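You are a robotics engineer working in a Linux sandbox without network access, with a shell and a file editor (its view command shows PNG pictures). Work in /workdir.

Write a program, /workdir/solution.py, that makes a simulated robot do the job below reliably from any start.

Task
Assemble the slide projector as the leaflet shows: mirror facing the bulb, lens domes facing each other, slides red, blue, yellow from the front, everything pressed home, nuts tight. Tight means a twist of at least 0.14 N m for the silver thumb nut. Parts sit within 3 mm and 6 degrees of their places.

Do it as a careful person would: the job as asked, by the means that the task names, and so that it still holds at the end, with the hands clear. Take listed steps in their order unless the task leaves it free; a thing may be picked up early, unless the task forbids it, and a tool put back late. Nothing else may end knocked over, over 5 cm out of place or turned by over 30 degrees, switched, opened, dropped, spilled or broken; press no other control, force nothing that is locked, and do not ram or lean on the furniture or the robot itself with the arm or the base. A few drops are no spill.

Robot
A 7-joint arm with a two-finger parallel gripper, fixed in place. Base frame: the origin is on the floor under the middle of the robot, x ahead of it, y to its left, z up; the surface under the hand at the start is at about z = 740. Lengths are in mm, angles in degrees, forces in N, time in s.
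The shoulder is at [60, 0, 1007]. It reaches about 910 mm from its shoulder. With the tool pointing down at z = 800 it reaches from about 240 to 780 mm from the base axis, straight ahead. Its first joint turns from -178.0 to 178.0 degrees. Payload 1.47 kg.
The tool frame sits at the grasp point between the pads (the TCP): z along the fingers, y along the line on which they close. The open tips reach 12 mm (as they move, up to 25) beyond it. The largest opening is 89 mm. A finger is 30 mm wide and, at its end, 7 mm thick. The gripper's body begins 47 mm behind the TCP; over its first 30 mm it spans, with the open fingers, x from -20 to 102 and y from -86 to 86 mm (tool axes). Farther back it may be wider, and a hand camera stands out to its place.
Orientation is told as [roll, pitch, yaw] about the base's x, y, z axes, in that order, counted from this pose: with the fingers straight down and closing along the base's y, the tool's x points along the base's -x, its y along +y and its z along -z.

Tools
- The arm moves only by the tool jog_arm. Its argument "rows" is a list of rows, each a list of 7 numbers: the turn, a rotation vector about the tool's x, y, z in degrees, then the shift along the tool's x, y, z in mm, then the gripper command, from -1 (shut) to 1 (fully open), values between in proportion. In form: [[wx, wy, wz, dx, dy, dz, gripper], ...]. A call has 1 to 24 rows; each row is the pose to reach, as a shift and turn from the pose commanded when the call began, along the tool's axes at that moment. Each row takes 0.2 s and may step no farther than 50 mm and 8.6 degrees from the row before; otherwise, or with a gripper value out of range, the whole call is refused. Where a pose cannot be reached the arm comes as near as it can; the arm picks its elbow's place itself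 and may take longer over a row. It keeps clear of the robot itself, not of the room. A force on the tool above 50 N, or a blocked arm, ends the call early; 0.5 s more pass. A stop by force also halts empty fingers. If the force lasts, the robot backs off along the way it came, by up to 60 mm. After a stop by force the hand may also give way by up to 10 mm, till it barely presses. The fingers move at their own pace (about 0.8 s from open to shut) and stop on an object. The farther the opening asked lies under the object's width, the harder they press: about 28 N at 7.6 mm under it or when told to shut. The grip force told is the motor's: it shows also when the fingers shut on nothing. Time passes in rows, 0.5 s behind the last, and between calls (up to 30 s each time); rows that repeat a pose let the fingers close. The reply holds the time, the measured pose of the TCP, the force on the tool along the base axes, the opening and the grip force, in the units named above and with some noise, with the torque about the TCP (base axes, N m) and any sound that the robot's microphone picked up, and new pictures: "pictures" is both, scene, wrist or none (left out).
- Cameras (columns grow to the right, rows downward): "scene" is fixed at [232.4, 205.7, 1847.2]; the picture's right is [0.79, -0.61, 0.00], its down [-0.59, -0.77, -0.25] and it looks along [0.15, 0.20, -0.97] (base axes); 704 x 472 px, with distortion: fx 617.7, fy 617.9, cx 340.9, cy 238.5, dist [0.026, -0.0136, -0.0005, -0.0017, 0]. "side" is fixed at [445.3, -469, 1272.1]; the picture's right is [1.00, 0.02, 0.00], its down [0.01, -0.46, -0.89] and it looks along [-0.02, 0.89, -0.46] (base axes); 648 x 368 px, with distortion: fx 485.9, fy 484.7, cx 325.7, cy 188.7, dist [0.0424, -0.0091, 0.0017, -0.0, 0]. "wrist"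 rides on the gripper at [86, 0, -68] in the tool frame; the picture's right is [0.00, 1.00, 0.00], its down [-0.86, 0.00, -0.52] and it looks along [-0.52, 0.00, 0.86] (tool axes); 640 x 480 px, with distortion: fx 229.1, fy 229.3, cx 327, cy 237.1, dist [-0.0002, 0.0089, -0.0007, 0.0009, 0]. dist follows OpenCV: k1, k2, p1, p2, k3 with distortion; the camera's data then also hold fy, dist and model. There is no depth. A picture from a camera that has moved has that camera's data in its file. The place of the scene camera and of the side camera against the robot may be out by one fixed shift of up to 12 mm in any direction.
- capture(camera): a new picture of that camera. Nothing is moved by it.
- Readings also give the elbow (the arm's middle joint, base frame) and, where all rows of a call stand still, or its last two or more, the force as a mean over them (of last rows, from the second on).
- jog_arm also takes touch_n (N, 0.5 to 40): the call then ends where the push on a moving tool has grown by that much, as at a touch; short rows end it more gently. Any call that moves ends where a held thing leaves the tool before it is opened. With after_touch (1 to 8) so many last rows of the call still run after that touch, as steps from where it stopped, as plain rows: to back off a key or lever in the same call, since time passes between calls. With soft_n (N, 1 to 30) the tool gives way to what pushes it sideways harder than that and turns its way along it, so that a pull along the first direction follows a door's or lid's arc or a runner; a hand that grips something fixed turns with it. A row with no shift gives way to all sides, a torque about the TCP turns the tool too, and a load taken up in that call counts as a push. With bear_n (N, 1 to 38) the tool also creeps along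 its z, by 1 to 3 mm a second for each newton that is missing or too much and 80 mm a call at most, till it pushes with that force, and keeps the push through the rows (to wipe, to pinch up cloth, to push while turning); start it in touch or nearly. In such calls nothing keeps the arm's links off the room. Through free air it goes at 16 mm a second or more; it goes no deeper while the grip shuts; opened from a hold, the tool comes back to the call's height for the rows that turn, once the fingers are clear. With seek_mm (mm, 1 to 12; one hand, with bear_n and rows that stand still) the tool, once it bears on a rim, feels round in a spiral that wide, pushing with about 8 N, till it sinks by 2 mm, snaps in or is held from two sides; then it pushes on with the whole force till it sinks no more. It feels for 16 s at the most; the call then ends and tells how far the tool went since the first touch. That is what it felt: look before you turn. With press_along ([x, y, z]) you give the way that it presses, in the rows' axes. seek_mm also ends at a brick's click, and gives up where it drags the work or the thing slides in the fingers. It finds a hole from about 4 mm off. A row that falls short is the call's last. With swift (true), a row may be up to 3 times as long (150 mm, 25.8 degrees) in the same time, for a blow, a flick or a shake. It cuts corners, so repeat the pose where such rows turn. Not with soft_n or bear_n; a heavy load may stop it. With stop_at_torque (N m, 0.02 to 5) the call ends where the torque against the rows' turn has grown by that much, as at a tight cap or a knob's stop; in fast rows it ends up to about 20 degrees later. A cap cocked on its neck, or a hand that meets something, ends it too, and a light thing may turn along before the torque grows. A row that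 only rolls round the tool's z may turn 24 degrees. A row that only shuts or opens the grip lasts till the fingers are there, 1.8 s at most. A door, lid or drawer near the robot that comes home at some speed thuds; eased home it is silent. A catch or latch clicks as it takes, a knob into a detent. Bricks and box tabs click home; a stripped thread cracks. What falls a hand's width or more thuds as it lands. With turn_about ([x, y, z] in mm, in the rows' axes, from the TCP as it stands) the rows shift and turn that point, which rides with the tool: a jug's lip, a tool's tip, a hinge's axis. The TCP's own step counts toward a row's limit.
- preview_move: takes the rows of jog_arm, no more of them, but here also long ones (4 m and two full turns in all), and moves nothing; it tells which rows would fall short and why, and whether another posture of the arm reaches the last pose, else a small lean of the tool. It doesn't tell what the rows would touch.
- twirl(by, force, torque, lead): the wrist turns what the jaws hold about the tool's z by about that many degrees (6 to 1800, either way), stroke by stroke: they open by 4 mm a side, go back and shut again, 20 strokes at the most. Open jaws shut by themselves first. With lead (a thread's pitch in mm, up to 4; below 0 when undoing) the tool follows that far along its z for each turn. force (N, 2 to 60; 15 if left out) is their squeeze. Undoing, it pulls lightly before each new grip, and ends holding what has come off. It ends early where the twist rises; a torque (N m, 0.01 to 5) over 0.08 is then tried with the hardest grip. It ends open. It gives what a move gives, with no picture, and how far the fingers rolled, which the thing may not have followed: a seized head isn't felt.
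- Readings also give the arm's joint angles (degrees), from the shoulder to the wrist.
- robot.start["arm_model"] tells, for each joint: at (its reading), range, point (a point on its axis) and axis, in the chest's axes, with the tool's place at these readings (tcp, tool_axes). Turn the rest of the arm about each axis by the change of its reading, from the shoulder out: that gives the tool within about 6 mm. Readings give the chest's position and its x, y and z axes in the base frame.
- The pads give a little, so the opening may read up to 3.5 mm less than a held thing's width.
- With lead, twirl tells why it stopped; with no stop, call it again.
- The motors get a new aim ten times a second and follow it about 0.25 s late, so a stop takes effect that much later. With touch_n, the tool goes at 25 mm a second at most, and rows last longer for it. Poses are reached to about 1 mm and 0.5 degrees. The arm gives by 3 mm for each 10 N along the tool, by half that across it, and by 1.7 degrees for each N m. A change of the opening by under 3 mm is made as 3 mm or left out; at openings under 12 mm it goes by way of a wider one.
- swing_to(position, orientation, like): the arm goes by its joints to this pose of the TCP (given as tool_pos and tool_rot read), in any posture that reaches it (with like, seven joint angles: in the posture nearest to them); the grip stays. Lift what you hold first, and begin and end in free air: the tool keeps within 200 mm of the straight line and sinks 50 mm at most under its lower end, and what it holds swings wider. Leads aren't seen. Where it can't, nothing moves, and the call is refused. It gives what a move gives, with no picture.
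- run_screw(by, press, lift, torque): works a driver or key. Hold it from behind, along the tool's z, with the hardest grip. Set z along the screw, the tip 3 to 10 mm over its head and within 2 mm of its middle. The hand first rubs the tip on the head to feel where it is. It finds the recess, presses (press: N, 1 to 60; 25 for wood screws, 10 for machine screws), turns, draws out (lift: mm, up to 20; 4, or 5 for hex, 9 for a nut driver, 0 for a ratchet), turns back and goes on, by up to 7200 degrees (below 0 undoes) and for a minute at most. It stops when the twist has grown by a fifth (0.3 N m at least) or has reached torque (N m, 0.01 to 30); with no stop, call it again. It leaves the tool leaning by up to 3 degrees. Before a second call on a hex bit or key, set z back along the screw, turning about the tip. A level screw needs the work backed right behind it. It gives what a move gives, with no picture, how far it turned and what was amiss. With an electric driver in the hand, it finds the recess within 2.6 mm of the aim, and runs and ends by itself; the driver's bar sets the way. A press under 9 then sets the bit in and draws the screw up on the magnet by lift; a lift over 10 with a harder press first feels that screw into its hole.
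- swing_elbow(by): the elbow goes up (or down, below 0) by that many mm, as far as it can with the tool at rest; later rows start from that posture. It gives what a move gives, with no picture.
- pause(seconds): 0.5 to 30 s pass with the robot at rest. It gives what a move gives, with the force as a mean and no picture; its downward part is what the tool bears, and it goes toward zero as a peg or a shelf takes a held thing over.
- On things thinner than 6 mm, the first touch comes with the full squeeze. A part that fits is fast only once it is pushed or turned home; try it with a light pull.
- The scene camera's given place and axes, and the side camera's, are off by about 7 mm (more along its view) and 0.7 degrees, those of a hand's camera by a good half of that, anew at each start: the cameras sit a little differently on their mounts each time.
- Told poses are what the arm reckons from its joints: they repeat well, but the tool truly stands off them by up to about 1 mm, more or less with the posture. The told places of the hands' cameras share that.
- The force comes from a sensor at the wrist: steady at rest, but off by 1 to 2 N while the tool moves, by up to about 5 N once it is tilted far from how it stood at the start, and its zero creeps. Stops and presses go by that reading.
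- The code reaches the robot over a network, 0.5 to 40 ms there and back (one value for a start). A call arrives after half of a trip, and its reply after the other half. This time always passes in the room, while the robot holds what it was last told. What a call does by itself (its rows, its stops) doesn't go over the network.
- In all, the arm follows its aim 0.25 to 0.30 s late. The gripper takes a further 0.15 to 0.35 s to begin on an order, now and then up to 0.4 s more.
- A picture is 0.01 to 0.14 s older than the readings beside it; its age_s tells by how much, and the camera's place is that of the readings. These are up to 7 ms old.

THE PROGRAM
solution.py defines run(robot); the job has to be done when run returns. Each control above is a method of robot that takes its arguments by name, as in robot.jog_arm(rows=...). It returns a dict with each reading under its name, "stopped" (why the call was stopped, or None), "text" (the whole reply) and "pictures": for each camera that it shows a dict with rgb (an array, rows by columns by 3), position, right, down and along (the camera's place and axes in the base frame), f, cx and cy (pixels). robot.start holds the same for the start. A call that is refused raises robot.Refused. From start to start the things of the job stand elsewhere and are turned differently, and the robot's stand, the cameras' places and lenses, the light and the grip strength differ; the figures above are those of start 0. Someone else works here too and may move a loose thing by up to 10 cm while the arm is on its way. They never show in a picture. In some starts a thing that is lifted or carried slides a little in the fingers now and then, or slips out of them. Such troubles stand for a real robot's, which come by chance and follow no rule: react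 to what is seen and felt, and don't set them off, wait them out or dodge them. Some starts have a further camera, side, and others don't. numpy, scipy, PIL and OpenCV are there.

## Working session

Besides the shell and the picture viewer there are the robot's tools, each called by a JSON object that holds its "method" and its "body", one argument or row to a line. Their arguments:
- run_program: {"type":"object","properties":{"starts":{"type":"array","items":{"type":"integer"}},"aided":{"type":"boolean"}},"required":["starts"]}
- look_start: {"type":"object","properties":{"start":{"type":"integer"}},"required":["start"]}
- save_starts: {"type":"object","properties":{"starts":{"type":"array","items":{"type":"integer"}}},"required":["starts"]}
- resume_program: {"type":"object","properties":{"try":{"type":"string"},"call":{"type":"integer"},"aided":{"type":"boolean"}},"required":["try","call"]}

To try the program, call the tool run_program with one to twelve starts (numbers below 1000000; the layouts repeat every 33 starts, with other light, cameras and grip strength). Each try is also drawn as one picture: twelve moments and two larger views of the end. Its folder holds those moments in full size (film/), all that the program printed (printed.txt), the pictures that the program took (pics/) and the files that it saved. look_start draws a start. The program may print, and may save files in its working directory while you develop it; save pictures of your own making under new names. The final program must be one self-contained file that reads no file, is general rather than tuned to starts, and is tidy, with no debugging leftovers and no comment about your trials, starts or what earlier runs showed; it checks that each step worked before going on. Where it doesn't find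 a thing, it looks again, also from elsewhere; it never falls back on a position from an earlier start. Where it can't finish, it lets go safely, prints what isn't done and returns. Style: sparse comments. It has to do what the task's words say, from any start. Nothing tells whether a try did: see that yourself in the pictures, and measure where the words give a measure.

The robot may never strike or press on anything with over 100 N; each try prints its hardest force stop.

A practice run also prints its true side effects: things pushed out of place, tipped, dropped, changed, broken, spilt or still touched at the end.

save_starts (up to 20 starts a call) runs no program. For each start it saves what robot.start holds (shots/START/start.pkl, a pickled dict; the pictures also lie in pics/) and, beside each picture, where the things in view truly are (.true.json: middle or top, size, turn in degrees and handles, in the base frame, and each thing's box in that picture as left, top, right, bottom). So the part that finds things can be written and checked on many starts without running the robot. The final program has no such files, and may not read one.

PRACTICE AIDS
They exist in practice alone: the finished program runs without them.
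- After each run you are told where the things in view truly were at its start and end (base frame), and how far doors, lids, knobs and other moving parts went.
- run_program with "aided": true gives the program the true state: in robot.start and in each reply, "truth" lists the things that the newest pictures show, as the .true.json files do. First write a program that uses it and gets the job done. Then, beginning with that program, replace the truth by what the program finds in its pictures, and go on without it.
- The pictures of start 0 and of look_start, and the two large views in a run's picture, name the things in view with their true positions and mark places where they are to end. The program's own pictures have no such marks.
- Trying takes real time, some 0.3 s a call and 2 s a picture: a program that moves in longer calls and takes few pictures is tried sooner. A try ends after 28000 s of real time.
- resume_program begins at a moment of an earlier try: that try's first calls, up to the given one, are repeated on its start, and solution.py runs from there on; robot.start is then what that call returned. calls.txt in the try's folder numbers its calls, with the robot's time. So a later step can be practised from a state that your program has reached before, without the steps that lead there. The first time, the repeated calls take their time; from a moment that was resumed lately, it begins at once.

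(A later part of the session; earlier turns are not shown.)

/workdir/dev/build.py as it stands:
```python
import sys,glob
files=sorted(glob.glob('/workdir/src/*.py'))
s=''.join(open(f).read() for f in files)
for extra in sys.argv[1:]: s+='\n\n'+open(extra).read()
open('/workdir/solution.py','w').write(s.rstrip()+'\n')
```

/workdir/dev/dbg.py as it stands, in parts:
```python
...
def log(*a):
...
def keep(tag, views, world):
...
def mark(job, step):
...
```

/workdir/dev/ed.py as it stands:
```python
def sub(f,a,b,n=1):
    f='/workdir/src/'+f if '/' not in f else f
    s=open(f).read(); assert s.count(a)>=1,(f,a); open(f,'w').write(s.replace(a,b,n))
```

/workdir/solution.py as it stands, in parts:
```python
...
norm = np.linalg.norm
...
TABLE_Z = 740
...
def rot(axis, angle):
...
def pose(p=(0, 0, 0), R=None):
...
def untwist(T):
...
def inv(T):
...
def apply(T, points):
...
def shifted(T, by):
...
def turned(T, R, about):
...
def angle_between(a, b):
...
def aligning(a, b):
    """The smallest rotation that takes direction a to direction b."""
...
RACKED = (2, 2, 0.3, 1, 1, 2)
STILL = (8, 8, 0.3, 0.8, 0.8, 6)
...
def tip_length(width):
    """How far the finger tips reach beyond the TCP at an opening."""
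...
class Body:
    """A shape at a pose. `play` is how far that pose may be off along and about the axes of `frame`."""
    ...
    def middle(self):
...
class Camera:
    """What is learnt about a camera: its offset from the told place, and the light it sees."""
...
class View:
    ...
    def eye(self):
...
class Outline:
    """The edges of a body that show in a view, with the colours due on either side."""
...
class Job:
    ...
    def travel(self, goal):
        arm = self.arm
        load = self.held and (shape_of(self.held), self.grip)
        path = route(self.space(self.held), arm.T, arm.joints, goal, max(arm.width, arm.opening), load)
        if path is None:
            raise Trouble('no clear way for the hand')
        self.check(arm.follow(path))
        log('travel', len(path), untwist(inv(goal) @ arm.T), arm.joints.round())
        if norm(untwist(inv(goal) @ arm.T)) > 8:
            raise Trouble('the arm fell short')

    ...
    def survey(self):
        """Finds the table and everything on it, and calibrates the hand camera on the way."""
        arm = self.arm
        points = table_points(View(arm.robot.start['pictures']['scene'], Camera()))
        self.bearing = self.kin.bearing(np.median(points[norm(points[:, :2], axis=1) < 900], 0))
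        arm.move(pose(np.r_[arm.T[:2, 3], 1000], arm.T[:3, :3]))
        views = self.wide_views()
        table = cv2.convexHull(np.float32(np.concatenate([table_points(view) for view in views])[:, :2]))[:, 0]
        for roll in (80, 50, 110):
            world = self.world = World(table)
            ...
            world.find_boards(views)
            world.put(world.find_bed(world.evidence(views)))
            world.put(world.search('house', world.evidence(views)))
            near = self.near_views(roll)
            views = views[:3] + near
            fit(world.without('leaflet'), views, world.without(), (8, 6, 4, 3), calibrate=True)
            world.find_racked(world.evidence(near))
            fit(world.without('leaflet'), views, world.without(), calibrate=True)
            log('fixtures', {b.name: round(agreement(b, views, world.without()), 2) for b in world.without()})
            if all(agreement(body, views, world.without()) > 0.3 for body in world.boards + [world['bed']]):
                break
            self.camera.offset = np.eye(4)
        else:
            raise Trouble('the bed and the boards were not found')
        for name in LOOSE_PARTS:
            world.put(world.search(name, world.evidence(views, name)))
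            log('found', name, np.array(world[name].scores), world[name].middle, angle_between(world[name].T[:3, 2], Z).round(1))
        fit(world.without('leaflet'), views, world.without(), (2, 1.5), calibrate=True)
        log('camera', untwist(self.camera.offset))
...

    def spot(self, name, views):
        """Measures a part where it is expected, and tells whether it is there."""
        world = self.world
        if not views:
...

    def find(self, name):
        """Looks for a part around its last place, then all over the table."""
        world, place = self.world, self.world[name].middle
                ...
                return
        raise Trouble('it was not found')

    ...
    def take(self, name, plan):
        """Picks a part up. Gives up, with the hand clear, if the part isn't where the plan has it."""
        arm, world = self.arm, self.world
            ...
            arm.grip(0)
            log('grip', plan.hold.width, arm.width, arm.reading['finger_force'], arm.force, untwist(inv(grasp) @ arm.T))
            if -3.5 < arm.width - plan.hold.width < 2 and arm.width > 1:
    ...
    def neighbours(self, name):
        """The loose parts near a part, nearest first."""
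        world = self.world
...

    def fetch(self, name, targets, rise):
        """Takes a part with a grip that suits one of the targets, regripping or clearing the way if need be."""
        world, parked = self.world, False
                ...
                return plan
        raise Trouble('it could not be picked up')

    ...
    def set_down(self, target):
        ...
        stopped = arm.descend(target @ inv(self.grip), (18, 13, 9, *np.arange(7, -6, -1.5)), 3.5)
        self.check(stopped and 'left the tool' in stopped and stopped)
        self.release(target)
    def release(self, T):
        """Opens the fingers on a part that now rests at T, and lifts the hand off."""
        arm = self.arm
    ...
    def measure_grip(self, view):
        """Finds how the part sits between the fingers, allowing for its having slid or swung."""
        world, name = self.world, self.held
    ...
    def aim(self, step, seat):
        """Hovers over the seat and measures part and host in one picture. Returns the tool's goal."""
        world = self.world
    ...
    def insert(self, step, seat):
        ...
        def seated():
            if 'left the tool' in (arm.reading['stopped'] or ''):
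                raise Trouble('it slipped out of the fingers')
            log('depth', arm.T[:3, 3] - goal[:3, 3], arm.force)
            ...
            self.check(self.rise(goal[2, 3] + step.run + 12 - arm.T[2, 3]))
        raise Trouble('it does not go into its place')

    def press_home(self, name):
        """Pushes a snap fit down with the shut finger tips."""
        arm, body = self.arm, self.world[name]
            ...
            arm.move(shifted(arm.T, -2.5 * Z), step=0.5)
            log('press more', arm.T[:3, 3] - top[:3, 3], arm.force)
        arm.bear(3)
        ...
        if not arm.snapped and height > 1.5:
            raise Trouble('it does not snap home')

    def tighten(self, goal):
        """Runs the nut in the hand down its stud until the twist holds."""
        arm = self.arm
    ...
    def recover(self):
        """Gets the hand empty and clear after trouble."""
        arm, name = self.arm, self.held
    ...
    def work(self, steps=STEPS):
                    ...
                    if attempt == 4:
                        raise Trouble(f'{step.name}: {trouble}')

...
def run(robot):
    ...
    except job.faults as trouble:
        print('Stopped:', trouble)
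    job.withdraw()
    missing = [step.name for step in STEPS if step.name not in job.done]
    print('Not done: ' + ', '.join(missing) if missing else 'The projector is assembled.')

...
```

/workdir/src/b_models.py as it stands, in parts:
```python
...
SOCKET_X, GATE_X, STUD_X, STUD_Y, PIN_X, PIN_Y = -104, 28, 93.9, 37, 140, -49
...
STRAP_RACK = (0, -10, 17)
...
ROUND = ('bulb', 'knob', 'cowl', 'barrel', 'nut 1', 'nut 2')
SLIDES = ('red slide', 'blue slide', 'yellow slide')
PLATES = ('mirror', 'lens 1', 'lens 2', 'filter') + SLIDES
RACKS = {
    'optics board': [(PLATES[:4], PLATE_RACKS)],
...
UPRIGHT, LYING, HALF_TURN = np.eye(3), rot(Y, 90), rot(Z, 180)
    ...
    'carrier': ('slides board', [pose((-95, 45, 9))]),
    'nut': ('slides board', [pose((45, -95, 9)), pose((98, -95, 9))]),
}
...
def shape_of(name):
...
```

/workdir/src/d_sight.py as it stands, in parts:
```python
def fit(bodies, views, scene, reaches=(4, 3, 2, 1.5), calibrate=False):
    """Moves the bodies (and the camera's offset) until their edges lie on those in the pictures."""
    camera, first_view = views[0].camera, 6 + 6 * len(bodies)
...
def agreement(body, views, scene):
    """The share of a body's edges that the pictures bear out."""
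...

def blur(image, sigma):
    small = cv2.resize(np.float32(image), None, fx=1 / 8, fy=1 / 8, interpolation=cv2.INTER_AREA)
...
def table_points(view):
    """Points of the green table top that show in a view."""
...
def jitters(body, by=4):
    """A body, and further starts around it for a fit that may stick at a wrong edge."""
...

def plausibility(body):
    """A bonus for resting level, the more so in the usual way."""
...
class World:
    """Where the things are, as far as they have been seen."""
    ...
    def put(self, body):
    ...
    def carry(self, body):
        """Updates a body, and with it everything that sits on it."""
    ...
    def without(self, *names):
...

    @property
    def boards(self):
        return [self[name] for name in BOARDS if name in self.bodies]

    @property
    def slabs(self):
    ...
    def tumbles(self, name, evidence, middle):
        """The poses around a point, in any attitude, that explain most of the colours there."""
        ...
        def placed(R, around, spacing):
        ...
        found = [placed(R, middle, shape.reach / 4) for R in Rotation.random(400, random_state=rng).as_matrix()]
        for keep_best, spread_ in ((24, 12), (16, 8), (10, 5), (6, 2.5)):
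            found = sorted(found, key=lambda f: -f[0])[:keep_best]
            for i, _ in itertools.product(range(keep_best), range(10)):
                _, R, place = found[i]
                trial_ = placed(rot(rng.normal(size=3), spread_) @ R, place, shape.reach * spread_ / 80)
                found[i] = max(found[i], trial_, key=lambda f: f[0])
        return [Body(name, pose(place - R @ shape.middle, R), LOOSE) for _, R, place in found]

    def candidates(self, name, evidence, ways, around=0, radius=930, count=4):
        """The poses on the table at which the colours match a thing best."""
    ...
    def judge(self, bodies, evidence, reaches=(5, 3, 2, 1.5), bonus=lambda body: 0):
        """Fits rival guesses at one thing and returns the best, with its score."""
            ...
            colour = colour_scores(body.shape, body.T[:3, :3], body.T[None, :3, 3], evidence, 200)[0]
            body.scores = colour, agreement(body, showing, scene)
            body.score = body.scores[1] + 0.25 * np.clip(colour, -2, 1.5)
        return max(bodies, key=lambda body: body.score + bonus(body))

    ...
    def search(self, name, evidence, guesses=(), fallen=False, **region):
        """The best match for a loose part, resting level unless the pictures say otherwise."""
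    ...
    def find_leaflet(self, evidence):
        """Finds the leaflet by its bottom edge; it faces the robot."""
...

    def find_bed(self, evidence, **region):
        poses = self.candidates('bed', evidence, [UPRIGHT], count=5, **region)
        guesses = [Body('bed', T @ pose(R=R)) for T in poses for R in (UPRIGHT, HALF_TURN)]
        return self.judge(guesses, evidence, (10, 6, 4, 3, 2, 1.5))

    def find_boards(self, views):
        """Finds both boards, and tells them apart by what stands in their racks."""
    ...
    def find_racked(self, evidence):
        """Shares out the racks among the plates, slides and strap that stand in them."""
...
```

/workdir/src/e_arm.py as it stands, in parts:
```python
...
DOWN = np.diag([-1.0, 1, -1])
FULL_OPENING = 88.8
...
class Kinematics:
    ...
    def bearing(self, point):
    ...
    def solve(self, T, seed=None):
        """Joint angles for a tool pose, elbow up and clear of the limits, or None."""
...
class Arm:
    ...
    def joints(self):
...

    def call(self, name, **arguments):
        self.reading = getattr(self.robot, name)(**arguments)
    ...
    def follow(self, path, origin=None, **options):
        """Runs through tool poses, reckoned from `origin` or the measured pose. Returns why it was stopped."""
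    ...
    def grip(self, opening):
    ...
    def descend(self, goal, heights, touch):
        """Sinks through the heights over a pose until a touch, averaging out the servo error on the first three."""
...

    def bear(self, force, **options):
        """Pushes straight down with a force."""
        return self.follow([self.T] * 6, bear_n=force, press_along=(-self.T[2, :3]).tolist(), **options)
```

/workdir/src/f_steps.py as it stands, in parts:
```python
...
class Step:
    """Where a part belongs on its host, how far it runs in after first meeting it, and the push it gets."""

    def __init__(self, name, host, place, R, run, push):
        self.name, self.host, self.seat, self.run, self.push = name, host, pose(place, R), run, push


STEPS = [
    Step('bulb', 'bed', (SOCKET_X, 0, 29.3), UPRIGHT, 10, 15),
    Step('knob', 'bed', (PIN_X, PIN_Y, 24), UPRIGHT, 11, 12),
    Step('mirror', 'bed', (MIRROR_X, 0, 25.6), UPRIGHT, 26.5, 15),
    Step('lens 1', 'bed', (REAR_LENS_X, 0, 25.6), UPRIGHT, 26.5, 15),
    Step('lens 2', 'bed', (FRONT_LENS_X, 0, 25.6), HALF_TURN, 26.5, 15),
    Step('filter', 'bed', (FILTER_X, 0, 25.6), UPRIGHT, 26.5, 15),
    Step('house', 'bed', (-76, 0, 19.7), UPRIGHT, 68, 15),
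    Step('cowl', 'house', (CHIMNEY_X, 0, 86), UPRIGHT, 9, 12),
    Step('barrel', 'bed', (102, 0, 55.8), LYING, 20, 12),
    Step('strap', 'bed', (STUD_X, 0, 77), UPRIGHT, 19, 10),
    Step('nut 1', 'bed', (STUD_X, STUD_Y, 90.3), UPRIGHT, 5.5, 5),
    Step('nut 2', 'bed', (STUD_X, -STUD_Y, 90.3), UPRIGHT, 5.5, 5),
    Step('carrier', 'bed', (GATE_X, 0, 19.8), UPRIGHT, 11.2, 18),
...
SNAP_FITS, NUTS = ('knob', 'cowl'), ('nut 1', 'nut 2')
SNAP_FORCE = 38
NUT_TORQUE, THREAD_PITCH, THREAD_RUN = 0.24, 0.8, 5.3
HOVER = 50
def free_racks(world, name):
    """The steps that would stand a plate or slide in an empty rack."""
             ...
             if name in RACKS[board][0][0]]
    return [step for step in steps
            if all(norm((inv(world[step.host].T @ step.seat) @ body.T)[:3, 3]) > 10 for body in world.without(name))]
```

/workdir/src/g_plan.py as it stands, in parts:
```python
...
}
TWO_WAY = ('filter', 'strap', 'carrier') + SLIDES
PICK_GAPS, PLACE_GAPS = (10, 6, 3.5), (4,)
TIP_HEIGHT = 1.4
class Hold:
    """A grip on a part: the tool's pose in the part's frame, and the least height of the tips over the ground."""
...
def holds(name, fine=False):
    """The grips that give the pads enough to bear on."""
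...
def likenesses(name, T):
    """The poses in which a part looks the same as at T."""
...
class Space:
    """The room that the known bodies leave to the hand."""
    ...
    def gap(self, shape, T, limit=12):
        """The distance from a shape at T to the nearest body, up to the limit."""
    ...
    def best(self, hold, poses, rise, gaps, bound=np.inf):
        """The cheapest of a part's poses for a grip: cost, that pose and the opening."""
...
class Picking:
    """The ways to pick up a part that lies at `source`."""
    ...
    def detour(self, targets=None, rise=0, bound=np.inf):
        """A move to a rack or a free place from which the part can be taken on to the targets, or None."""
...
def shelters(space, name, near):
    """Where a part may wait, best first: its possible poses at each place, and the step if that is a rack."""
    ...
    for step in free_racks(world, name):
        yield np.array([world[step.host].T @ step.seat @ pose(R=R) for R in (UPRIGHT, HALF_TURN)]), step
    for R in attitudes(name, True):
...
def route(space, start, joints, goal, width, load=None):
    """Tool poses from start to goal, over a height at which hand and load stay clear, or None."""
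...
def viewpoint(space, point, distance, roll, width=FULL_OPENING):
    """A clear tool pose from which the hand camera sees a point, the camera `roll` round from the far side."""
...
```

```bash
cd /workdir && python3 - <<'E'
import sys; sys.path.insert(0,'dev')
from ed import sub
sub('src/d_sight.py','''def blur(image, sigma):''','''def best_fit(guesses, views, scene, lead=0.1):
    """Fits rival guesses by their edges alone and returns the best; the first has a lead."""
    for body in guesses:
        fit([body], views, scene, (6, 4, 3, 2, 1.5, 1.5))
        body.match = agreement(body, views, scene)
    return max(guesses, key=lambda body: body.match + lead * (body is guesses[0]))


def blur(image, sigma):''')
sub('src/d_sight.py','''            body.scores = colour, agreement(body, showing, scene)
            body.score = body.scores[1] + 0.25 * np.clip(colour, -2, 1.5)
''','''            body.match = agreement(body, showing, scene)
            body.score = body.match + 0.25 * np.clip(colour, -2, 1.5)
            body.scores = colour, body.match  # DEV
''')
sub('src/d_sight.py','''def plausibility(body):''','''def nearest_twin(body, last):
    """Of the poses in which a plate looks much as it does, the one least turned from its last."""
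    flips = (UPRIGHT, HALF_TURN) if body.name in TWO_WAY or abs(body.T[2, 0]) < 0.7 else (UPRIGHT,)
    twins = [body.T @ turned(np.eye(4), flip @ rot(X, angle), body.shape.middle * Z)
             for flip in flips for angle in range(0, 360, 90 if body.name in SLIDES else 180)]
    return Body(body.name, min(twins, key=lambda T: norm(untwist(inv(last) @ T)[3:])))


def plausibility(body):''')
sub('src/d_sight.py','''        for keep_best, spread_ in ((24, 12), (16, 8), (10, 5), (6, 2.5)):
            found = sorted(found, key=lambda f: -f[0])[:keep_best]
            for i, _ in itertools.product(range(keep_best), range(10)):
                _, R, place = found[i]
                trial_ = placed(rot(rng.normal(size=3), spread_) @ R, place, shape.reach * spread_ / 80)
                found[i] = max(found[i], trial_, key=lambda f: f[0])
''','''        for count, angle in ((24, 12), (16, 8), (10, 5), (6, 2.5)):
            found = sorted(found, key=lambda f: -f[0])[:count]
            for i, _ in itertools.product(range(count), range(10)):
                _, R, place = found[i]
                variant = placed(rot(rng.normal(size=3), angle) @ R, place, shape.reach * angle / 80)
                found[i] = max(found[i], variant, key=lambda f: f[0])
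''')
sub('src/d_sight.py','''    def find_bed(self, evidence, **region):
        poses = self.candidates('bed', evidence, [UPRIGHT], count=5, **region)
        guesses = [Body('bed', T @ pose(R=R)) for T in poses for R in (UPRIGHT, HALF_TURN)]
''','''    def find_bed(self, evidence, **region):
        poses = self.candidates('bed', evidence, [UPRIGHT], count=5, **region)
        guesses = [Body('bed', T @ pose(R=R)) for T in poses for R in (UPRIGHT, HALF_TURN)]
''')
sub('src/g_plan.py',"TWO_WAY = ('filter', 'strap', 'carrier') + SLIDES\n","")
sub('src/b_models.py',"RACKS = {","TWO_WAY = ('filter', 'strap', 'carrier') + SLIDES\nRACKS = {")
sub('src/b_models.py',"    'nut': ('slides board',","    'strap': ('slides board', [pose(STRAP_RACK)]),\n    'nut': ('slides board',")
sub('src/f_steps.py','''run, push


STEPS''','''run, push

    def place(self, world):
        return world[self.host].T @ self.seat

    def is_met(self, world, T):
        """Whether the part sits in its place if it is at T."""
        off = inv(self.place(world)) @ T
        facing = 1 if self.name in ROUND else abs(off[0, 0]) if self.name in TWO_WAY else off[0, 0]
        return norm(off[:3, 3]) < 2.5 and min(off[2, 2], facing) > np.cos(np.radians(5))


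STEPS''')
sub('src/f_steps.py',"STUD_Y, 90.3), UPRIGHT, 5.5, 5),\n    Step('nut 2', 'bed', (STUD_X, -STUD_Y, 90.3)","STUD_Y, 85), UPRIGHT, 5.5, 5),\n    Step('nut 2', 'bed', (STUD_X, -STUD_Y, 85)")
sub('src/f_steps.py','''    return [step for step in steps
            if all(norm((inv(world[step.host].T @ step.seat) @ body.T)[:3, 3]) > 10 for body in world.without(name))]
''','''    return [step for step in steps if all(norm((step.place(world) - b.T)[:3, 3]) > 10 for b in world.without(name))]
''')
sub('src/g_plan.py',"np.array([world[step.host].T @ step.seat @ pose(R=R) for R in (UPRIGHT, HALF_TURN)])","np.array([step.place(world) @ pose(R=R) for R in (UPRIGHT, HALF_TURN)])")
sub('src/e_arm.py','''    def call(self, name''','''    @property
    def holds_something(self):
        return self.width > self.opening + (3 if self.opening else 1)

    def call(self, name''')
sub('src/e_arm.py','''    def bear(self, force, **options):
        """Pushes straight down with a force."""
        return self.follow([self.T] * 6, bear_n=force,''','''    def bear(self, force, aside=(0, 0, 0), **options):
        """Pushes straight down with a force."""
        return self.follow([shifted(self.T, aside)] * 6, bear_n=force,''')
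E
cat > src/h_job.py <<'E'


# ---------------------------------------------------------------- the job

class Trouble(Exception):
    """Something went wrong that another try may put right."""


class Jam(Exception):
    """Something went wrong that further tries will not put right."""


LOOSE_PARTS = ('house', 'barrel', 'carrier', 'cowl', 'bulb', 'knob') + NUTS
IN_HAND, SEATED, FIXED = (1.5, 0.25, 1.0, 0.5, 3, 0.5), (2, 2, 1, 2, 2, 2), (2, 2, 0.2, 0.1, 0.1, 0.04)
HOST_PLAY = {'house': (2, 2, 0.3, 0.2, 0.2, 0.3), 'carrier': (2, 2, 0.3, 0.2, 0.5, 0.3)}


class Job:
    def __init__(self, robot):
        self.arm, self.world, self.camera = Arm(robot), World(None), Camera()
        self.kin, self.faults = self.arm.kin, (Trouble, robot.Refused)
        self.held = self.grip = self.bearing = None
        self.lost, self.done = set(), []

    def space(self, *without):
        return Space(self.world, self.kin, *without)

    def check(self, stopped):
        if stopped:
            raise Trouble(stopped)

    def check_hold(self):
        if 'left the tool' in (self.arm.reading['stopped'] or '') or not self.arm.holds_something:
            raise Trouble('it slipped out of the fingers')

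    def travel(self, goal):
        arm = self.arm
        load = self.held and (shape_of(self.held), self.grip)
        path = route(self.space(self.held), arm.T, arm.joints, goal, max(arm.width, arm.opening), load)
        if path is None:
            raise Trouble('no clear way for the hand')
        self.check(arm.follow(path))
        log('travel', len(path), untwist(inv(goal) @ arm.T), arm.joints.round())
        if norm(untwist(inv(goal) @ arm.T)) > 8:
            raise Trouble('the arm fell short')

    def rise(self, height=HOVER):
        return self.arm.move(shifted(self.arm.T, height * Z), step=15)

    # Looking

    def look(self):
        arm = self.arm
        arm.follow([arm.T], pictures='wrist')
        return View(arm.reading['pictures']['wrist'], self.camera, arm.T, arm.width)

    def look_at(self, point, distance, rolls):
        views, space = [], self.space(self.held)
        for roll in rolls:
            T = viewpoint(space, point, distance, roll)
            if T is not None and (not self.held or space.gap(shape_of(self.held), T @ self.grip, 25) >= 25):
                self.travel(T)
                views.append(self.look())
        return views

    def wide_views(self, turns=(-32, 0, 32)):
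        views = []
        for turn in turns:
            outward = rot(Z, self.bearing + turn)
            self.travel(pose(self.kin.shoulder + outward @ (510, 0, 0), outward @ rot(Y, -35) @ HALF_TURN @ DOWN))
            views.append(self.look())
        return views

    def near_views(self, roll=80):
        places = sorted((body.middle for body in self.world.slabs), key=self.kin.bearing)
        return [view for side, row in ((-roll, places[::-1]), (roll, places)) for x, y, _ in row
                for view in self.look_at(np.array([x, y, TABLE_Z + 20]), 170, [side])]

    def survey(self):
        """Finds the table and everything on it, and calibrates the hand camera on the way."""
        arm = self.arm
        points = table_points(View(arm.robot.start['pictures']['scene'], Camera()))
        self.bearing = self.kin.bearing(np.median(points[norm(points[:, :2], axis=1) < 900], 0))
        arm.move(pose(np.r_[arm.T[:2, 3], 1000], arm.T[:3, :3]))
        for turns, roll in (((-32, 0, 32), 80), ((-45, -15, 15, 45), 50), ((-38, 6, 38), 110)):
            views = self.wide_views(turns)
            table = cv2.convexHull(np.float32(np.concatenate([table_points(view) for view in views])[:, :2]))[:, 0]
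            world = self.world = World(table)
            world.put(world.find_leaflet(world.evidence(views)))
            world.find_boards(views)
            world.put(world.find_bed(world.evidence(views)))
            world.put(world.search('house', world.evidence(views)))
            near = self.near_views(roll)
            views += near
            fit(world.without('leaflet'), views, world.without(), (8, 6, 4, 3), calibrate=True)
            world.find_racked(world.evidence(near))
            fit(world.without('leaflet'), views, world.without(), calibrate=True)
            log('fixtures', {b.name: round(agreement(b, views, world.without()), 2) for b in world.without()})
            if all(agreement(body, views, world.without()) > 0.3 for body in world.slabs):
                break
            self.camera.offset = np.eye(4)
        else:
            raise Jam('the bed and the boards were not found')
        for name in LOOSE_PARTS:
            seen = [Body(name, body.T, body.play) for body in world.without() if body.name == name]
            world.put(world.search(name, world.evidence(views, name), seen))
            log('found', name, np.array(world[name].scores), world[name].middle, angle_between(world[name].T[:3, 2], Z).round(1))
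        fit(world.without('leaflet'), views, world.without(), (2, 1.5), calibrate=True)
        log('camera', untwist(self.camera.offset))
        keep('survey', views, world)

    def spot(self, name, views):
        """Measures a part where it is expected, and tells whether it is there."""
        world, evidence = self.world, self.world.evidence(views, name)
        for variants in (rivals, jitters) if views else ():
            body = world.judge(variants(Body(name, world[name].T, STILL)), evidence, (8, 5, 3, 2, 1.5, 1.5))
            log('spot', name, body.change, np.array(body.scores))
            keep(name, views, world)
            if max(body.score, body.match) > 0.45:
                world.put(body)
                return True
        return False

    def find(self, name):
        """Looks for a part around its last place, then all over the table."""
        world, last = self.world, self.world[name].T
        place = np.r_[world[name].middle[:2], TABLE_Z + 20]
        seats = free_racks(world, name) + [s for s in STEPS if s.name == name and s.host in ['bed'] + self.done]
        self.arm.opening = FULL_OPENING
        for roll, region in ((60, dict(around=place, radius=150)), (80, {}), (120, {})):
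            views = self.look_at(place, 190, (-roll, roll)) if region else self.near_views(roll) + self.wide_views()
            guesses = [Body(name, last, STILL)] + [Body(name, step.place(world), RACKED) for step in seats]
            body = views and world.search(name, world.evidence(views, name), guesses, True, **region)
            if not body:
                continue
            log('find', name, np.array(body.scores), body.middle, body.T[2, :3])
            world.put(body)
            keep('find ' + name, views, world)
            close = self.look_at(body.middle, 80 + body.shape.reach, (-70, 70))
            evidence = world.evidence(close + views[:2], name)
            guesses = [Body(name, body.T, body.play)] + world.tumbles(name, evidence, body.middle)
            body = world.search(name, evidence, guesses, True, around=body.middle, radius=body.shape.reach / 2 + 10)
            log('find close', name, np.array(body.scores), body.middle, body.T[2, :3])
            world.put(nearest_twin(body, last) if name in PLATES else body)
            if self.spot(name, close):
                self.lost.discard(name)
                return
        raise Trouble('it was not found')

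    def find_host(self, name):
        """Measures afresh, from two sides, the thing that a part is to go onto."""
        world, place = self.world, self.world[name].middle
        slab = world.hosts.get(name, name)
        views = self.look_at(place, 200, (-70, 70))
        if not views:
            return
        body = best_fit(jitters(Body(slab, world[slab].T), 6), views, world.without(), 0.03)
        if body.match < 0.25 and slab == 'bed':
            bare = World(world.table, world.without('bed', self.held, *world.hosts))
            body = best_fit([body, bare.find_bed(bare.evidence(views), around=place, radius=160)], views, bare.without())
        log('find host', slab, body.middle - world[slab].middle, round(body.match, 2))
        world.carry(body)
        if name != slab:
            world.carry(best_fit(jitters(Body(name, world[name].T, SEATED), 3), views, world.without()))

    # Picking up

    def take(self, name, plan):
        """Picks a part up. Gives up, with the hand clear, if the part isn't where the plan has it."""
        arm, world, width = self.arm, self.world, plan.hold.width
        planned = world[name]
        on_part = inv(planned.T) @ plan.source @ plan.hold.T
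        log('take', name, round(plan.cost, 1), plan.hold.width, plan.opening, [round(angle_between((T @ plan.hold.T)[:3, 2], -Z)) for T in (plan.source, plan.target)])
        arm.opening = plan.opening
        self.travel(shifted(planned.T @ on_part, HOVER * Z))
        if not self.spot(name, [self.look()]):
            self.lost.add(name)
            return False
        if np.abs(untwist(inv(planned.T) @ world[name].T)).max() > 4:
            return False
        grasp = world[name].T @ on_part
        if plan.hold.floor < TIP_HEIGHT:
            grasp[2, 3] += plan.hold.floor - self.space(name).height(grasp, width)
        arm.descend(grasp, (35, 22, 12, 9, 6, 4, 2, 0), 6)
        log('down', untwist(inv(grasp) @ arm.T), arm.force)
        blocked = arm.T[2, 3] - grasp[2, 3] > 2.5
        if not blocked:
            arm.grip(width - 10 if width > 20 else 0)
            log('grip', plan.hold.width, arm.width, arm.reading['finger_force'], arm.force, untwist(inv(grasp) @ arm.T))
            if -3.5 < arm.width - width < 2 and arm.holds_something:
                self.held, self.grip = name, inv(plan.hold.T)
                self.check(self.rise())
                return True
            arm.grip(plan.opening)
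        self.rise()
        plan.hold.cost += 1.5
        if blocked:
            self.lost.update([name] + self.neighbours(name))
        return False

    def neighbours(self, name):
        """The loose parts near a part, nearest first."""
        world = self.world
        gaps = {other: norm(world[other].middle - world[name].middle) - world[other].shape.reach
                for other in LOOSE_PARTS if other != name and other not in self.done}
        return [other for other in sorted(gaps, key=gaps.get) if gaps[other] < 110]

    def choose(self, name, targets, rise, easy):
        """The next move: the part to take, the plan for it, and whether that leads straight to a target."""
        def picking(part, fine, *without):
            return Picking(self.space(part, *without), part, self.world[part].T, fine)

        def clearing(helps):
            for other in self.neighbours(name):
                aside = helps(other) and picking(other, False).detour()
                if aside:
                    return other, aside, False

        for fine in (False, True):
            plan = picking(name, fine).move(targets, rise)
            if plan and plan.cost < easy:
                return name, plan, True
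            move = not plan and clearing(lambda other: picking(name, fine, other).move(targets, rise))
            if move:
                return move
            first_leg = picking(name, fine).detour(targets, rise, plan.cost if plan else np.inf)
            if first_leg or plan:
                return name, first_leg or plan, not first_leg
            move = clearing(lambda other: picking(name, fine, other).detour(targets, rise))
            if move:
                return move
        self.lost.add(name)
        raise Trouble('it cannot be reached')

    def fetch(self, name, targets, rise):
        """Takes a part with a grip that suits one of the targets, regripping or clearing the way if need be."""
        easy = 12
        for _ in range(7):
            self.find_lost()
            part, plan, straight = self.choose(name, targets, rise, easy)
            if self.take(part, plan):
                if straight:
                    return plan
                self.put_aside(plan.target, plan.rack)
                easy = np.inf if part == name else easy
        raise Trouble('it could not be picked up')

    def find_lost(self):
        while self.lost:
            self.find(min(self.lost))

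    # Putting down

    def put_aside(self, target, rack):
        """Puts the held part into a rack, or down on a free place."""
        log('aside', self.held, target[:3, 3], rack and 'rack')
        if rack:
            seat = inv(self.world[rack.host].T) @ target
            self.insert(rack, seat)
            target = self.world[rack.host].T @ seat
        else:
            self.travel(shifted(target, 25 * Z) @ inv(self.grip))
            self.measure_grip(self.look())
            self.arm.descend(target @ inv(self.grip), (18, 13, 9, *np.arange(7, -6, -1.5)), 3.5)
            self.check_hold()
        self.release(target)

    def release(self, T):
        """Opens the fingers on a part that now rests at T, and lifts the hand off."""
        arm = self.arm
        self.world.put(Body(self.held, T))
        self.held = None
        arm.grip(min(arm.width + 2 * PLACE_GAPS[0], FULL_OPENING))
        self.rise()

    def measure_grip(self, view):
        """Finds how the part sits between the fingers, allowing for its having slid or swung."""
        self.check_hold()
        world, name = self.world, self.held
        T, pads = view.tool @ self.grip, apply(view.tool, (0, 0, tip_length(view.width) - 8))
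        poses = [shifted(T, -drop * Z) for drop in (0, 4, 8)]
        poses += [turned(T, rot(view.tool[:3, 1], angle), pads) for angle in (-18, -9, 9, 18)]
        world.put(best_fit([Body(name, P, IN_HAND, view.tool) for P in poses], [view], world.without(name)))
        log('in hand', untwist(inv(view.tool) @ world[name].T @ inv(self.grip)), round(world[name].match, 2))
        self.grip = inv(view.tool) @ world[name].T

    def aim(self, step, seat):
        """Hovers over the seat and measures part and host in one picture. Returns the tool's goal."""
        world = self.world
        for again in (False, True):
            self.travel(shifted(world[step.host].T @ seat, (step.run + 12) * Z) @ inv(self.grip))
            view = self.look()
            self.measure_grip(view)
            T = world[step.host].T
            host = Body(step.host, T, HOST_PLAY.get(step.host, FIXED), T @ pose(seat[:3, 3]))
            count = len(Outline(host, view, world.without()).points)
            if count < 60:
                break
            host = best_fit(jitters(host, 3), [view], world.without(), 0.06)
            log('aim', host.middle - world[step.host].middle, round(host.match, 2), count)
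            keep(step.name + ' aim', [view], world)
            if host.match > 0.14:
                world.carry(host)
                break
            if not again:
                self.find_host(step.host)
        return world[step.host].T @ seat @ inv(self.grip)

    def insert(self, step, seat):
        """Lets the held part down into its seat by feel, and pushes it home."""
        arm, fragile = self.arm, step.name in SLIDES
        heights = [step.run + 8, step.run + 5]
        while heights[-1] > -4:
            last = heights[-1]
            heights.append(last - (4 if 7 < last < step.run - 4 else 2.5 if last > step.run + 3 else 1.5))

        def seated():
            self.check_hold()
            off = arm.T[:3, 3] - goal[:3, 3]
            log('depth', off, arm.force)
            # A slide is seen edge on, so it may have slid unnoticed.
            return off[2] < (10 if fragile else 3) and norm(off[:2]) < 6

        for k, (x, y) in enumerate(((0, 0), (0, 0), (0, 0), (0.6, 0.6), (-0.6, -0.6), (0.6, -0.6), (-0.6, 0.6))):
            if k == 2:
                self.find_host(step.host)
            goal = shifted(self.aim(step, seat), (x, y, 0))
            arm.descend(goal, heights, 4)
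            if not seated():
                arm.bear(5) if fragile else arm.bear(max(step.push, 8), seek_mm=3)
            if seated():
                arm.bear(step.push)
                log('pressed', arm.T[:3, 3] - goal[:3, 3], arm.force)
                arm.bear(1)
                return self.check_hold()
            self.check(self.rise(goal[2, 3] + step.run + 12 - arm.T[2, 3]))
        raise Trouble('it does not go into its place')

    def press_home(self, name):
        """Pushes a snap fit down with the shut finger tips."""
        arm, body = self.arm, self.world[name]
        top, height = arm.T, body.shape.size[2]
        top[:3, :3] = aligning(top[:3, 2], -Z) @ top[:3, :3]
        top[:3, 3] = apply(body.T, Z * (height + tip_length(0)))
        if self.kin.solve(shifted(top, 25 * Z), arm.joints) is None:
            top = arm.T
            top[:3, 3] = apply(body.T, Z * (height + 15 * abs(top[2, 0]))) - tip_length(0) * top[:3, 2]
        arm.opening = 0
        self.travel(shifted(top, 25 * Z))
        if arm.descend(top, (15, 10, 7, *np.arange(5, -5, -1.5)), 4):
            for force in (20, 30, SNAP_FORCE, SNAP_FORCE):
                if not arm.snapped:
                    arm.bear(force, 0.15 * arm.force * (1, 1, 0))
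                    log('press', force, arm.T[:3, 3] - top[:3, 3], arm.force)
            if not arm.snapped:
                arm.move(shifted(arm.T, -2.5 * Z), step=0.5)
                log('press more', arm.T[:3, 3] - top[:3, 3], arm.force)
            arm.bear(3, 0.15 * arm.force * (1, 1, 0))
        left = arm.T[2, 3] - top[2, 3]
        log('top', left)
        self.rise(30)
        if not arm.snapped and abs(left) > 1.5:
            self.lost.add(name)
            raise Trouble('it does not snap home')

    def tighten(self):
        """Runs the nut in the hand down its stud until the twist holds."""
        arm, start = self.arm, self.arm.T[2, 3]
        for _ in range(7):
            stopped = arm.call('twirl', by=1800, torque=NUT_TORQUE, lead=THREAD_PITCH)
            log('twirl', arm.T[2, 3] - start)
            if stopped and 'torque' in stopped:
                if start - arm.T[2, 3] > THREAD_RUN - 1.5:
                    return
                arm.call('twirl', by=-720, lead=-THREAD_PITCH)
        self.release(self.world[self.held].T)
        raise Jam('a nut does not get tight')

    def verify(self, step):
        """Looks whether a part sits in its place, if need be also from two sides."""
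        world, name = self.world, step.name
        for sides in (False, True):
            views = self.look_at(world[name].middle, 130, (-50, 50)) if sides else [self.look()]
            guesses = [Body(name, shifted(world[name].T, up * Z), SEATED) for up in (0, 4, 8)]
            body = views and best_fit(guesses, views, world.without())
            log('verify', body.middle - world[name].middle, body.change[3:], round(body.match, 2))
            keep(name + ' set', views, world)
            if body and body.match > 0.3 and step.is_met(world, body.T):
                return
        self.lost.add(name)
        raise Trouble('it does not sit in its place')

    def install(self, step):
        world, name = self.world, step.name
        self.find_lost()
        if not step.is_met(world, world[name].T):
            targets = likenesses(name, shifted(step.place(world), THREAD_RUN * (name in NUTS) * Z))
            plan = self.fetch(name, targets, step.run + 12)
            self.arm.snapped = False
            self.insert(step, inv(world[step.host].T) @ plan.target)
            if name in NUTS:
                self.tighten()
            self.release(step.place(world))
            if name in SNAP_FITS and not self.arm.snapped:
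                self.press_home(name)
            self.verify(step)
        elif name in SNAP_FITS and not self.arm.snapped:
            self.press_home(name)
        world.hosts[name] = step.host
        self.done.append(name)

    def recover(self):
        """Gets the hand empty and clear after trouble."""
        arm, name = self.arm, self.held
        if name:
            self.lost.add(name)
            self.world.put(Body(name, arm.T @ self.grip))
            arm.grip(arm.opening)
        self.rise()
        if name and arm.holds_something:
            space, hold = self.space(name), Hold(inv(self.grip), arm.width, 0, -1)
            for poses, rack in shelters(space, name, arm.T[:3, 3]):
                target = space.best(hold, poses, 25, PLACE_GAPS)[1]
                if target is not None:
                    return self.put_aside(target, rack)
            self.let_go()
        self.held = None

    def let_go(self):
        """Lowers what the hand still holds until it rests on something, and opens the fingers."""
        arm = self.arm
        if self.held and arm.holds_something:
            arm.move(shifted(arm.T, (TABLE_Z - arm.T[2, 3]) * Z), step=3, touch_n=3)
            self.release(arm.T @ self.grip)
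        self.held = None

    def work(self):
        for step in STEPS:
            log('==', step.name)
            mark(self, step)
            self.arm.snapped = False
            for attempt in range(5):
                try:
                    if attempt:
                        self.recover()
                    self.install(step)
                    break
                except self.faults as trouble:
                    log('TROUBLE', trouble)
                    problem = f'{step.name}: {trouble}'
            else:
                raise Jam(problem)

    def withdraw(self):
        """Leaves the hand empty and high above the work."""
        try:
            if self.held:
                self.recover()
        except self.faults:
            self.let_go()
        self.arm.opening = FULL_OPENING
        try:
            self.wide_views([0])
        except self.faults:
            self.rise()


def run(robot):
    job = Job(robot)
    try:
        job.survey()
        job.work()
    except Exception as problem:
        log('STOP', __import__('traceback').format_exc())
        print('Stopped:', problem)
    job.withdraw()
    missing = [step.name for step in STEPS if step.name not in job.done]
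    print('Not done: ' + ', '.join(missing) if missing else 'The projector is assembled.')
E
python3 dev/build.py dev/dbg.py && python3 -c "
import ast;ast.parse(open('/workdir/solution.py').read())"; grep -h "grip 3 " runs/016*/log.txt | head -5; ls src
```

```text
[302] grip 3 2.9 24.7 [ 1.2 -0.9 -0.7] [ 0.07  0.09 -0.24  0.34 -0.24 -0.  ]
[321] grip 3 2.9 24.5 [ 0.8 -0.1 -1.2] [ 0.62  0.04  0.44 -0.07 -0.12 -0.3 ]
[348] grip 3 2.9 25.2 [ 0.8 -0.2 -1.3] [ 0.12 -0.22  0.08  0.04 -0.03 -0.12]
[343] grip 3 2.7 24.2 [-0.1 -0.2 -0.1] [ 0.32  0.18 -0.18  0.21 -0.06  0.12]
[362] grip 3 2.7 24.5 [-0.1 -0.6  0.1] [ 0.33 -0.49 -0.47 -0.23  0.34 -0.23]
a_geom.py
b_models.py
c_view.py
d_sight.py
e_arm.py
f_steps.py
g_plan.py
h_job.py
```

```bash
cd /workdir && python3 - <<'E'
import sys; sys.path.insert(0,'dev')
from ed import sub
sub('src/h_job.py','''        self.held = self.grip = self.bearing = None
''','''        self.held = self.grip = None
        self.bearing = self.kin.bearing(self.arm.T[:3, 3])
''')
sub('src/h_job.py','''6), views, world.without(), 0.03)''','''6), views, world.without(self.held), 0.03)''')
sub('src/h_job.py','''SEATED), 3), views, world.without()))''','''SEATED), 3), views, world.without(self.held)))''')
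E
python3 dev/build.py dev/dbg.py
```

```text
(no output)
```

{"method": "run_program", "body": {
  "starts": [33,35,40,46]
}}

```text
start 33: the program ran to its end; ended at 990 s after 374 calls; force stops 0; side effects: none; picture: runs/017_start33/film.png
truly, at the start (base frame, mm): projector bed middle [444.0, 421.0, 788.0], turned -34.0 degrees; black-framed mirror middle [134.0, 636.0, 779.0], turned -45.0 degrees; condenser lens middle [101.0, 670.0, 779.0], turned -45.0 degrees; condenser lens middle [172.0, 599.0, 779.0], turned -45.0 degrees; green heat filter middle [205.0, 566.0, 779.0], turned -45.0 degrees; red lamp house middle [217.0, 828.0, 795.0], turned 143.0 degrees; cream slide carrier middle [691.0, 278.0, 770.0], turned -42.0 degrees; red glass slide middle [591.0, 189.0, 774.0], turned -44.0 degrees; blue glass slide middle [620.0, 161.0, 774.0], turned -44.0 degrees; yellow glass slide middle [562.0, 217.0, 774.0], turned -44.0 degrees; black lens barrel middle [785.0, 251.0, 774.0], turned -44.0 degrees; brass strap middle [690.0, 205.0, 761.0], turned -44.0 degrees; projector bulb middle [238.0, 532.0, 780.0], turned -45.0 degrees; black chimney cowl middle [65.0, 702.0, 756.0], turned 67.0 degrees; cream tilt knob middle [751.0, 106.0, 758.0], turned 89.0 degrees; silver thumb nut middle [663.0, 113.0, 755.0], turned -44.0 degrees
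truly, at the end (base frame, mm): projector bed middle [442.0, 426.0, 788.0], turned -34.0 degrees; black-framed mirror middle [327.0, 504.0, 796.0], turned -34.0 degrees; condenser lens middle [387.0, 463.0, 796.0], turned -35.0 degrees; condenser lens middle [429.0, 435.0, 796.0], turned 146.0 degrees; green heat filter middle [408.0, 449.0, 796.0], turned 146.0 degrees; red lamp house middle [378.0, 469.0, 808.0], turned -34.0 degrees; cream slide carrier middle [466.0, 410.0, 781.0], turned -34.0 degrees; red glass slide middle [433.0, 363.0, 802.0], turned -34.0 degrees; blue glass slide middle [466.0, 410.0, 802.0], turned -34.0 degrees; yellow glass slide middle [499.0, 458.0, 802.0], turned -34.0 degrees; black lens barrel middle [527.0, 368.0, 795.0], turned -34.0 degrees; brass strap middle [519.0, 373.0, 821.0], turned -34.0 degrees; projector bulb middle [356.0, 484.0, 798.0], turned -85.0 degrees; black chimney cowl middle [355.0, 484.0, 856.0], turned -10.0 degrees; cream tilt knob middle [530.0, 307.0, 773.0], turned -173.0 degrees; silver thumb nut middle [541.0, 404.0, 831.0], turned -20.0 degrees
The projector is assembled.

start 35: the program ran to its end; ended at 751 s after 305 calls; force stops 0; side effects: none; picture: runs/017_start35/film.png
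truly, at the start (base frame, mm): projector bed middle [556.0, 467.0, 788.0], turned 165.0 degrees; black-framed mirror middle [231.0, 671.0, 779.0], turned -46.0 degrees; condenser lens middle [199.0, 705.0, 779.0], turned -46.0 degrees; condenser lens middle [268.0, 633.0, 779.0], turned -46.0 degrees; green heat filter middle [300.0, 599.0, 779.0], turned -46.0 degrees; red lamp house middle [266.0, 808.0, 797.0], turned 43.0 degrees; cream slide carrier middle [714.0, 311.0, 770.0], turned -45.0 degrees; red glass slide middle [643.0, 191.0, 774.0], turned -45.0 degrees; blue glass slide middle [672.0, 163.0, 774.0], turned -45.0 degrees; yellow glass slide middle [615.0, 219.0, 774.0], turned -45.0 degrees; black lens barrel middle [858.0, 328.0, 765.0], turned -42.0 degrees; brass strap middle [742.0, 205.0, 761.0], turned -45.0 degrees; projector bulb middle [333.0, 565.0, 780.0], turned -46.0 degrees; black chimney cowl middle [370.0, 604.0, 759.0], turned 51.0 degrees; cream tilt knob middle [829.0, 97.0, 754.0], turned -161.0 degrees; silver thumb nut middle [730.0, 119.0, 755.0], turned 62.0 degrees
truly, at the end (base frame, mm): projector bed middle [556.0, 471.0, 788.0], turned 163.0 degrees; black-framed mirror middle [689.0, 431.0, 796.0], turned 163.0 degrees; condenser lens middle [619.0, 452.0, 796.0], turned 163.0 degrees; condenser lens middle [571.0, 467.0, 796.0], turned -17.0 degrees; green heat filter middle [595.0, 460.0, 796.0], turned 163.0 degrees; red lamp house middle [629.0, 450.0, 808.0], turned 163.0 degrees; cream slide carrier middle [714.0, 311.0, 770.0], turned -45.0 degrees; red glass slide middle [643.0, 191.0, 774.0], turned -45.0 degrees; blue glass slide middle [672.0, 163.0, 774.0], turned -45.0 degrees; yellow glass slide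 middle [615.0, 219.0, 774.0], turned -45.0 degrees; black lens barrel middle [459.0, 501.0, 796.0], turned 163.0 degrees; brass strap middle [467.0, 499.0, 821.0], turned -17.0 degrees; projector bulb middle [656.0, 441.0, 798.0], turned -163.0 degrees; black chimney cowl middle [655.0, 441.0, 856.0], turned 78.0 degrees; cream tilt knob middle [436.0, 559.0, 773.0], turned -103.0 degrees; silver thumb nut middle [455.0, 463.0, 831.0], turned 94.0 degrees
Stopped: a nut does not get tight
Not done: nut 2, carrier, red slide, blue slide, yellow slide

start 40: the program ran to its end; ended at 1247 s after 333 calls; force stops 0; side effects: none; picture: runs/017_start40/film.png
truly, at the start (base frame, mm): projector bed middle [501.0, 416.0, 788.0], turned 107.0 degrees; black-framed mirror middle [173.0, 654.0, 779.0], turned -48.0 degrees; condenser lens middle [142.0, 689.0, 779.0], turned -48.0 degrees; condenser lens middle [208.0, 615.0, 779.0], turned -48.0 degrees; green heat filter middle [240.0, 579.0, 779.0], turned -48.0 degrees; red lamp house middle [375.0, 780.0, 796.0], turned 55.0 degrees; cream slide carrier middle [714.0, 311.0, 770.0], turned -45.0 degrees; red glass slide middle [643.0, 191.0, 774.0], turned -45.0 degrees; blue glass slide middle [672.0, 163.0, 774.0], turned -45.0 degrees; yellow glass slide middle [615.0, 219.0, 774.0], turned -45.0 degrees; black lens barrel middle [852.0, 319.0, 770.0], turned 42.0 degrees; brass strap middle [742.0, 205.0, 761.0], turned -45.0 degrees; projector bulb middle [271.0, 544.0, 780.0], turned -48.0 degrees; black chimney cowl middle [332.0, 635.0, 759.0], turned -33.0 degrees; cream tilt knob middle [866.0, 131.0, 749.0], turned -42.0 degrees; silver thumb nut middle [714.0, 113.0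, 755.0], turned -45.0 degrees
truly, at the end (base frame, mm): projector bed middle [501.0, 415.0, 788.0], turned 107.0 degrees; black-framed mirror middle [542.0, 282.0, 796.0], turned 107.0 degrees; condenser lens middle [520.0, 352.0, 796.0], turned 107.0 degrees; condenser lens middle [506.0, 400.0, 796.0], turned -73.0 degrees; green heat filter middle [513.0, 376.0, 796.0], turned -73.0 degrees; red lamp house middle [523.0, 343.0, 808.0], turned 107.0 degrees; cream slide carrier middle [714.0, 311.0, 770.0], turned -45.0 degrees; red glass slide middle [643.0, 191.0, 774.0], turned -45.0 degrees; blue glass slide middle [672.0, 163.0, 774.0], turned -45.0 degrees; yellow glass slide middle [615.0, 219.0, 774.0], turned -45.0 degrees; black lens barrel middle [471.0, 512.0, 795.0], turned 107.0 degrees; brass strap middle [472.0, 504.0, 821.0], turned -73.0 degrees; projector bulb middle [531.0, 316.0, 798.0], turned -98.0 degrees; black chimney cowl middle [531.0, 316.0, 856.0], turned -27.0 degrees; cream tilt knob middle [506.0, 563.0, 773.0], turned -24.0 degrees; silver thumb nut middle [438.0, 494.0, 833.0], turned -30.0 degrees
Stopped: a nut does not get tight
Not done: nut 1, nut 2, carrier, red slide, blue slide, yellow slide

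start 46: the program ran to its end; ended at 321 s after 74 calls; force stops 0; side effects: none; picture: runs/017_start46/film.png
truly, at the start (base frame, mm): projector bed middle [341.0, 397.0, 788.0], turned 156.0 degrees; black-framed mirror middle [-3.0, 586.0, 779.0], turned -48.0 degrees; condenser lens middle [-35.0, 620.0, 779.0], turned -48.0 degrees; condenser lens middle [32.0, 546.0, 779.0], turned -48.0 degrees; green heat filter middle [64.0, 511.0, 779.0], turned -48.0 degrees; red lamp house middle [79.0, 775.0, 796.0], turned 93.0 degrees; cream slide carrier middle [556.0, 270.0, 770.0], turned -47.0 degrees; red glass slide middle [481.0, 153.0, 774.0], turned -47.0 degrees; blue glass slide middle [508.0, 123.0, 774.0], turned -47.0 degrees; yellow glass slide middle [453.0, 182.0, 774.0], turned -47.0 degrees; black lens barrel middle [687.0, 271.0, 771.0], turned -150.0 degrees; brass strap middle [580.0, 163.0, 761.0], turned -47.0 degrees; projector bulb middle [70.0, 483.0, 761.0], turned -138.0 degrees; black chimney cowl middle [149.0, 550.0, 759.0], turned -42.0 degrees; cream tilt knob middle [727.0, 165.0, 758.0], turned -103.0 degrees; silver thumb nut middle [549.0, 72.0, 755.0], turned -47.0 degrees
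truly, at the end (base frame, mm): projector bed middle [341.0, 397.0, 788.0], turned 156.0 degrees; black-framed mirror middle [-3.0, 586.0, 779.0], turned -48.0 degrees; condenser lens middle [-35.0, 620.0, 779.0], turned -48.0 degrees; condenser lens middle [32.0, 546.0, 779.0], turned -48.0 degrees; green heat filter middle [64.0, 511.0, 779.0], turned -48.0 degrees; red lamp house middle [79.0, 775.0, 796.0], turned 93.0 degrees; cream slide carrier middle [556.0, 270.0, 770.0], turned -47.0 degrees; red glass slide middle [481.0, 153.0, 774.0], turned -47.0 degrees; blue glass slide middle [508.0, 123.0, 774.0], turned -47.0 degrees; yellow glass slide middle [453.0, 182.0, 774.0], turned -47.0 degrees; black lens barrel middle [687.0, 271.0, 771.0], turned -150.0 degrees; brass strap middle [580.0, 163.0, 761.0], turned -47.0 degrees; projector bulb middle [70.0, 483.0, 761.0], turned -138.0 degrees; black chimney cowl middle [149.0, 550.0, 759.0], turned -42.0 degrees; cream tilt knob middle [727.0, 165.0, 758.0], turned -103.0 degrees; silver thumb nut middle [549.0, 72.0, 755.0], turned -47.0 degrees
Stopped: bulb: it cannot be reached
Not done: bulb, knob, mirror, lens 1, lens 2, filter, house, cowl, barrel, strap, nut 1, nut 2, carrier, red slide, blue slide, yellow slide
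```

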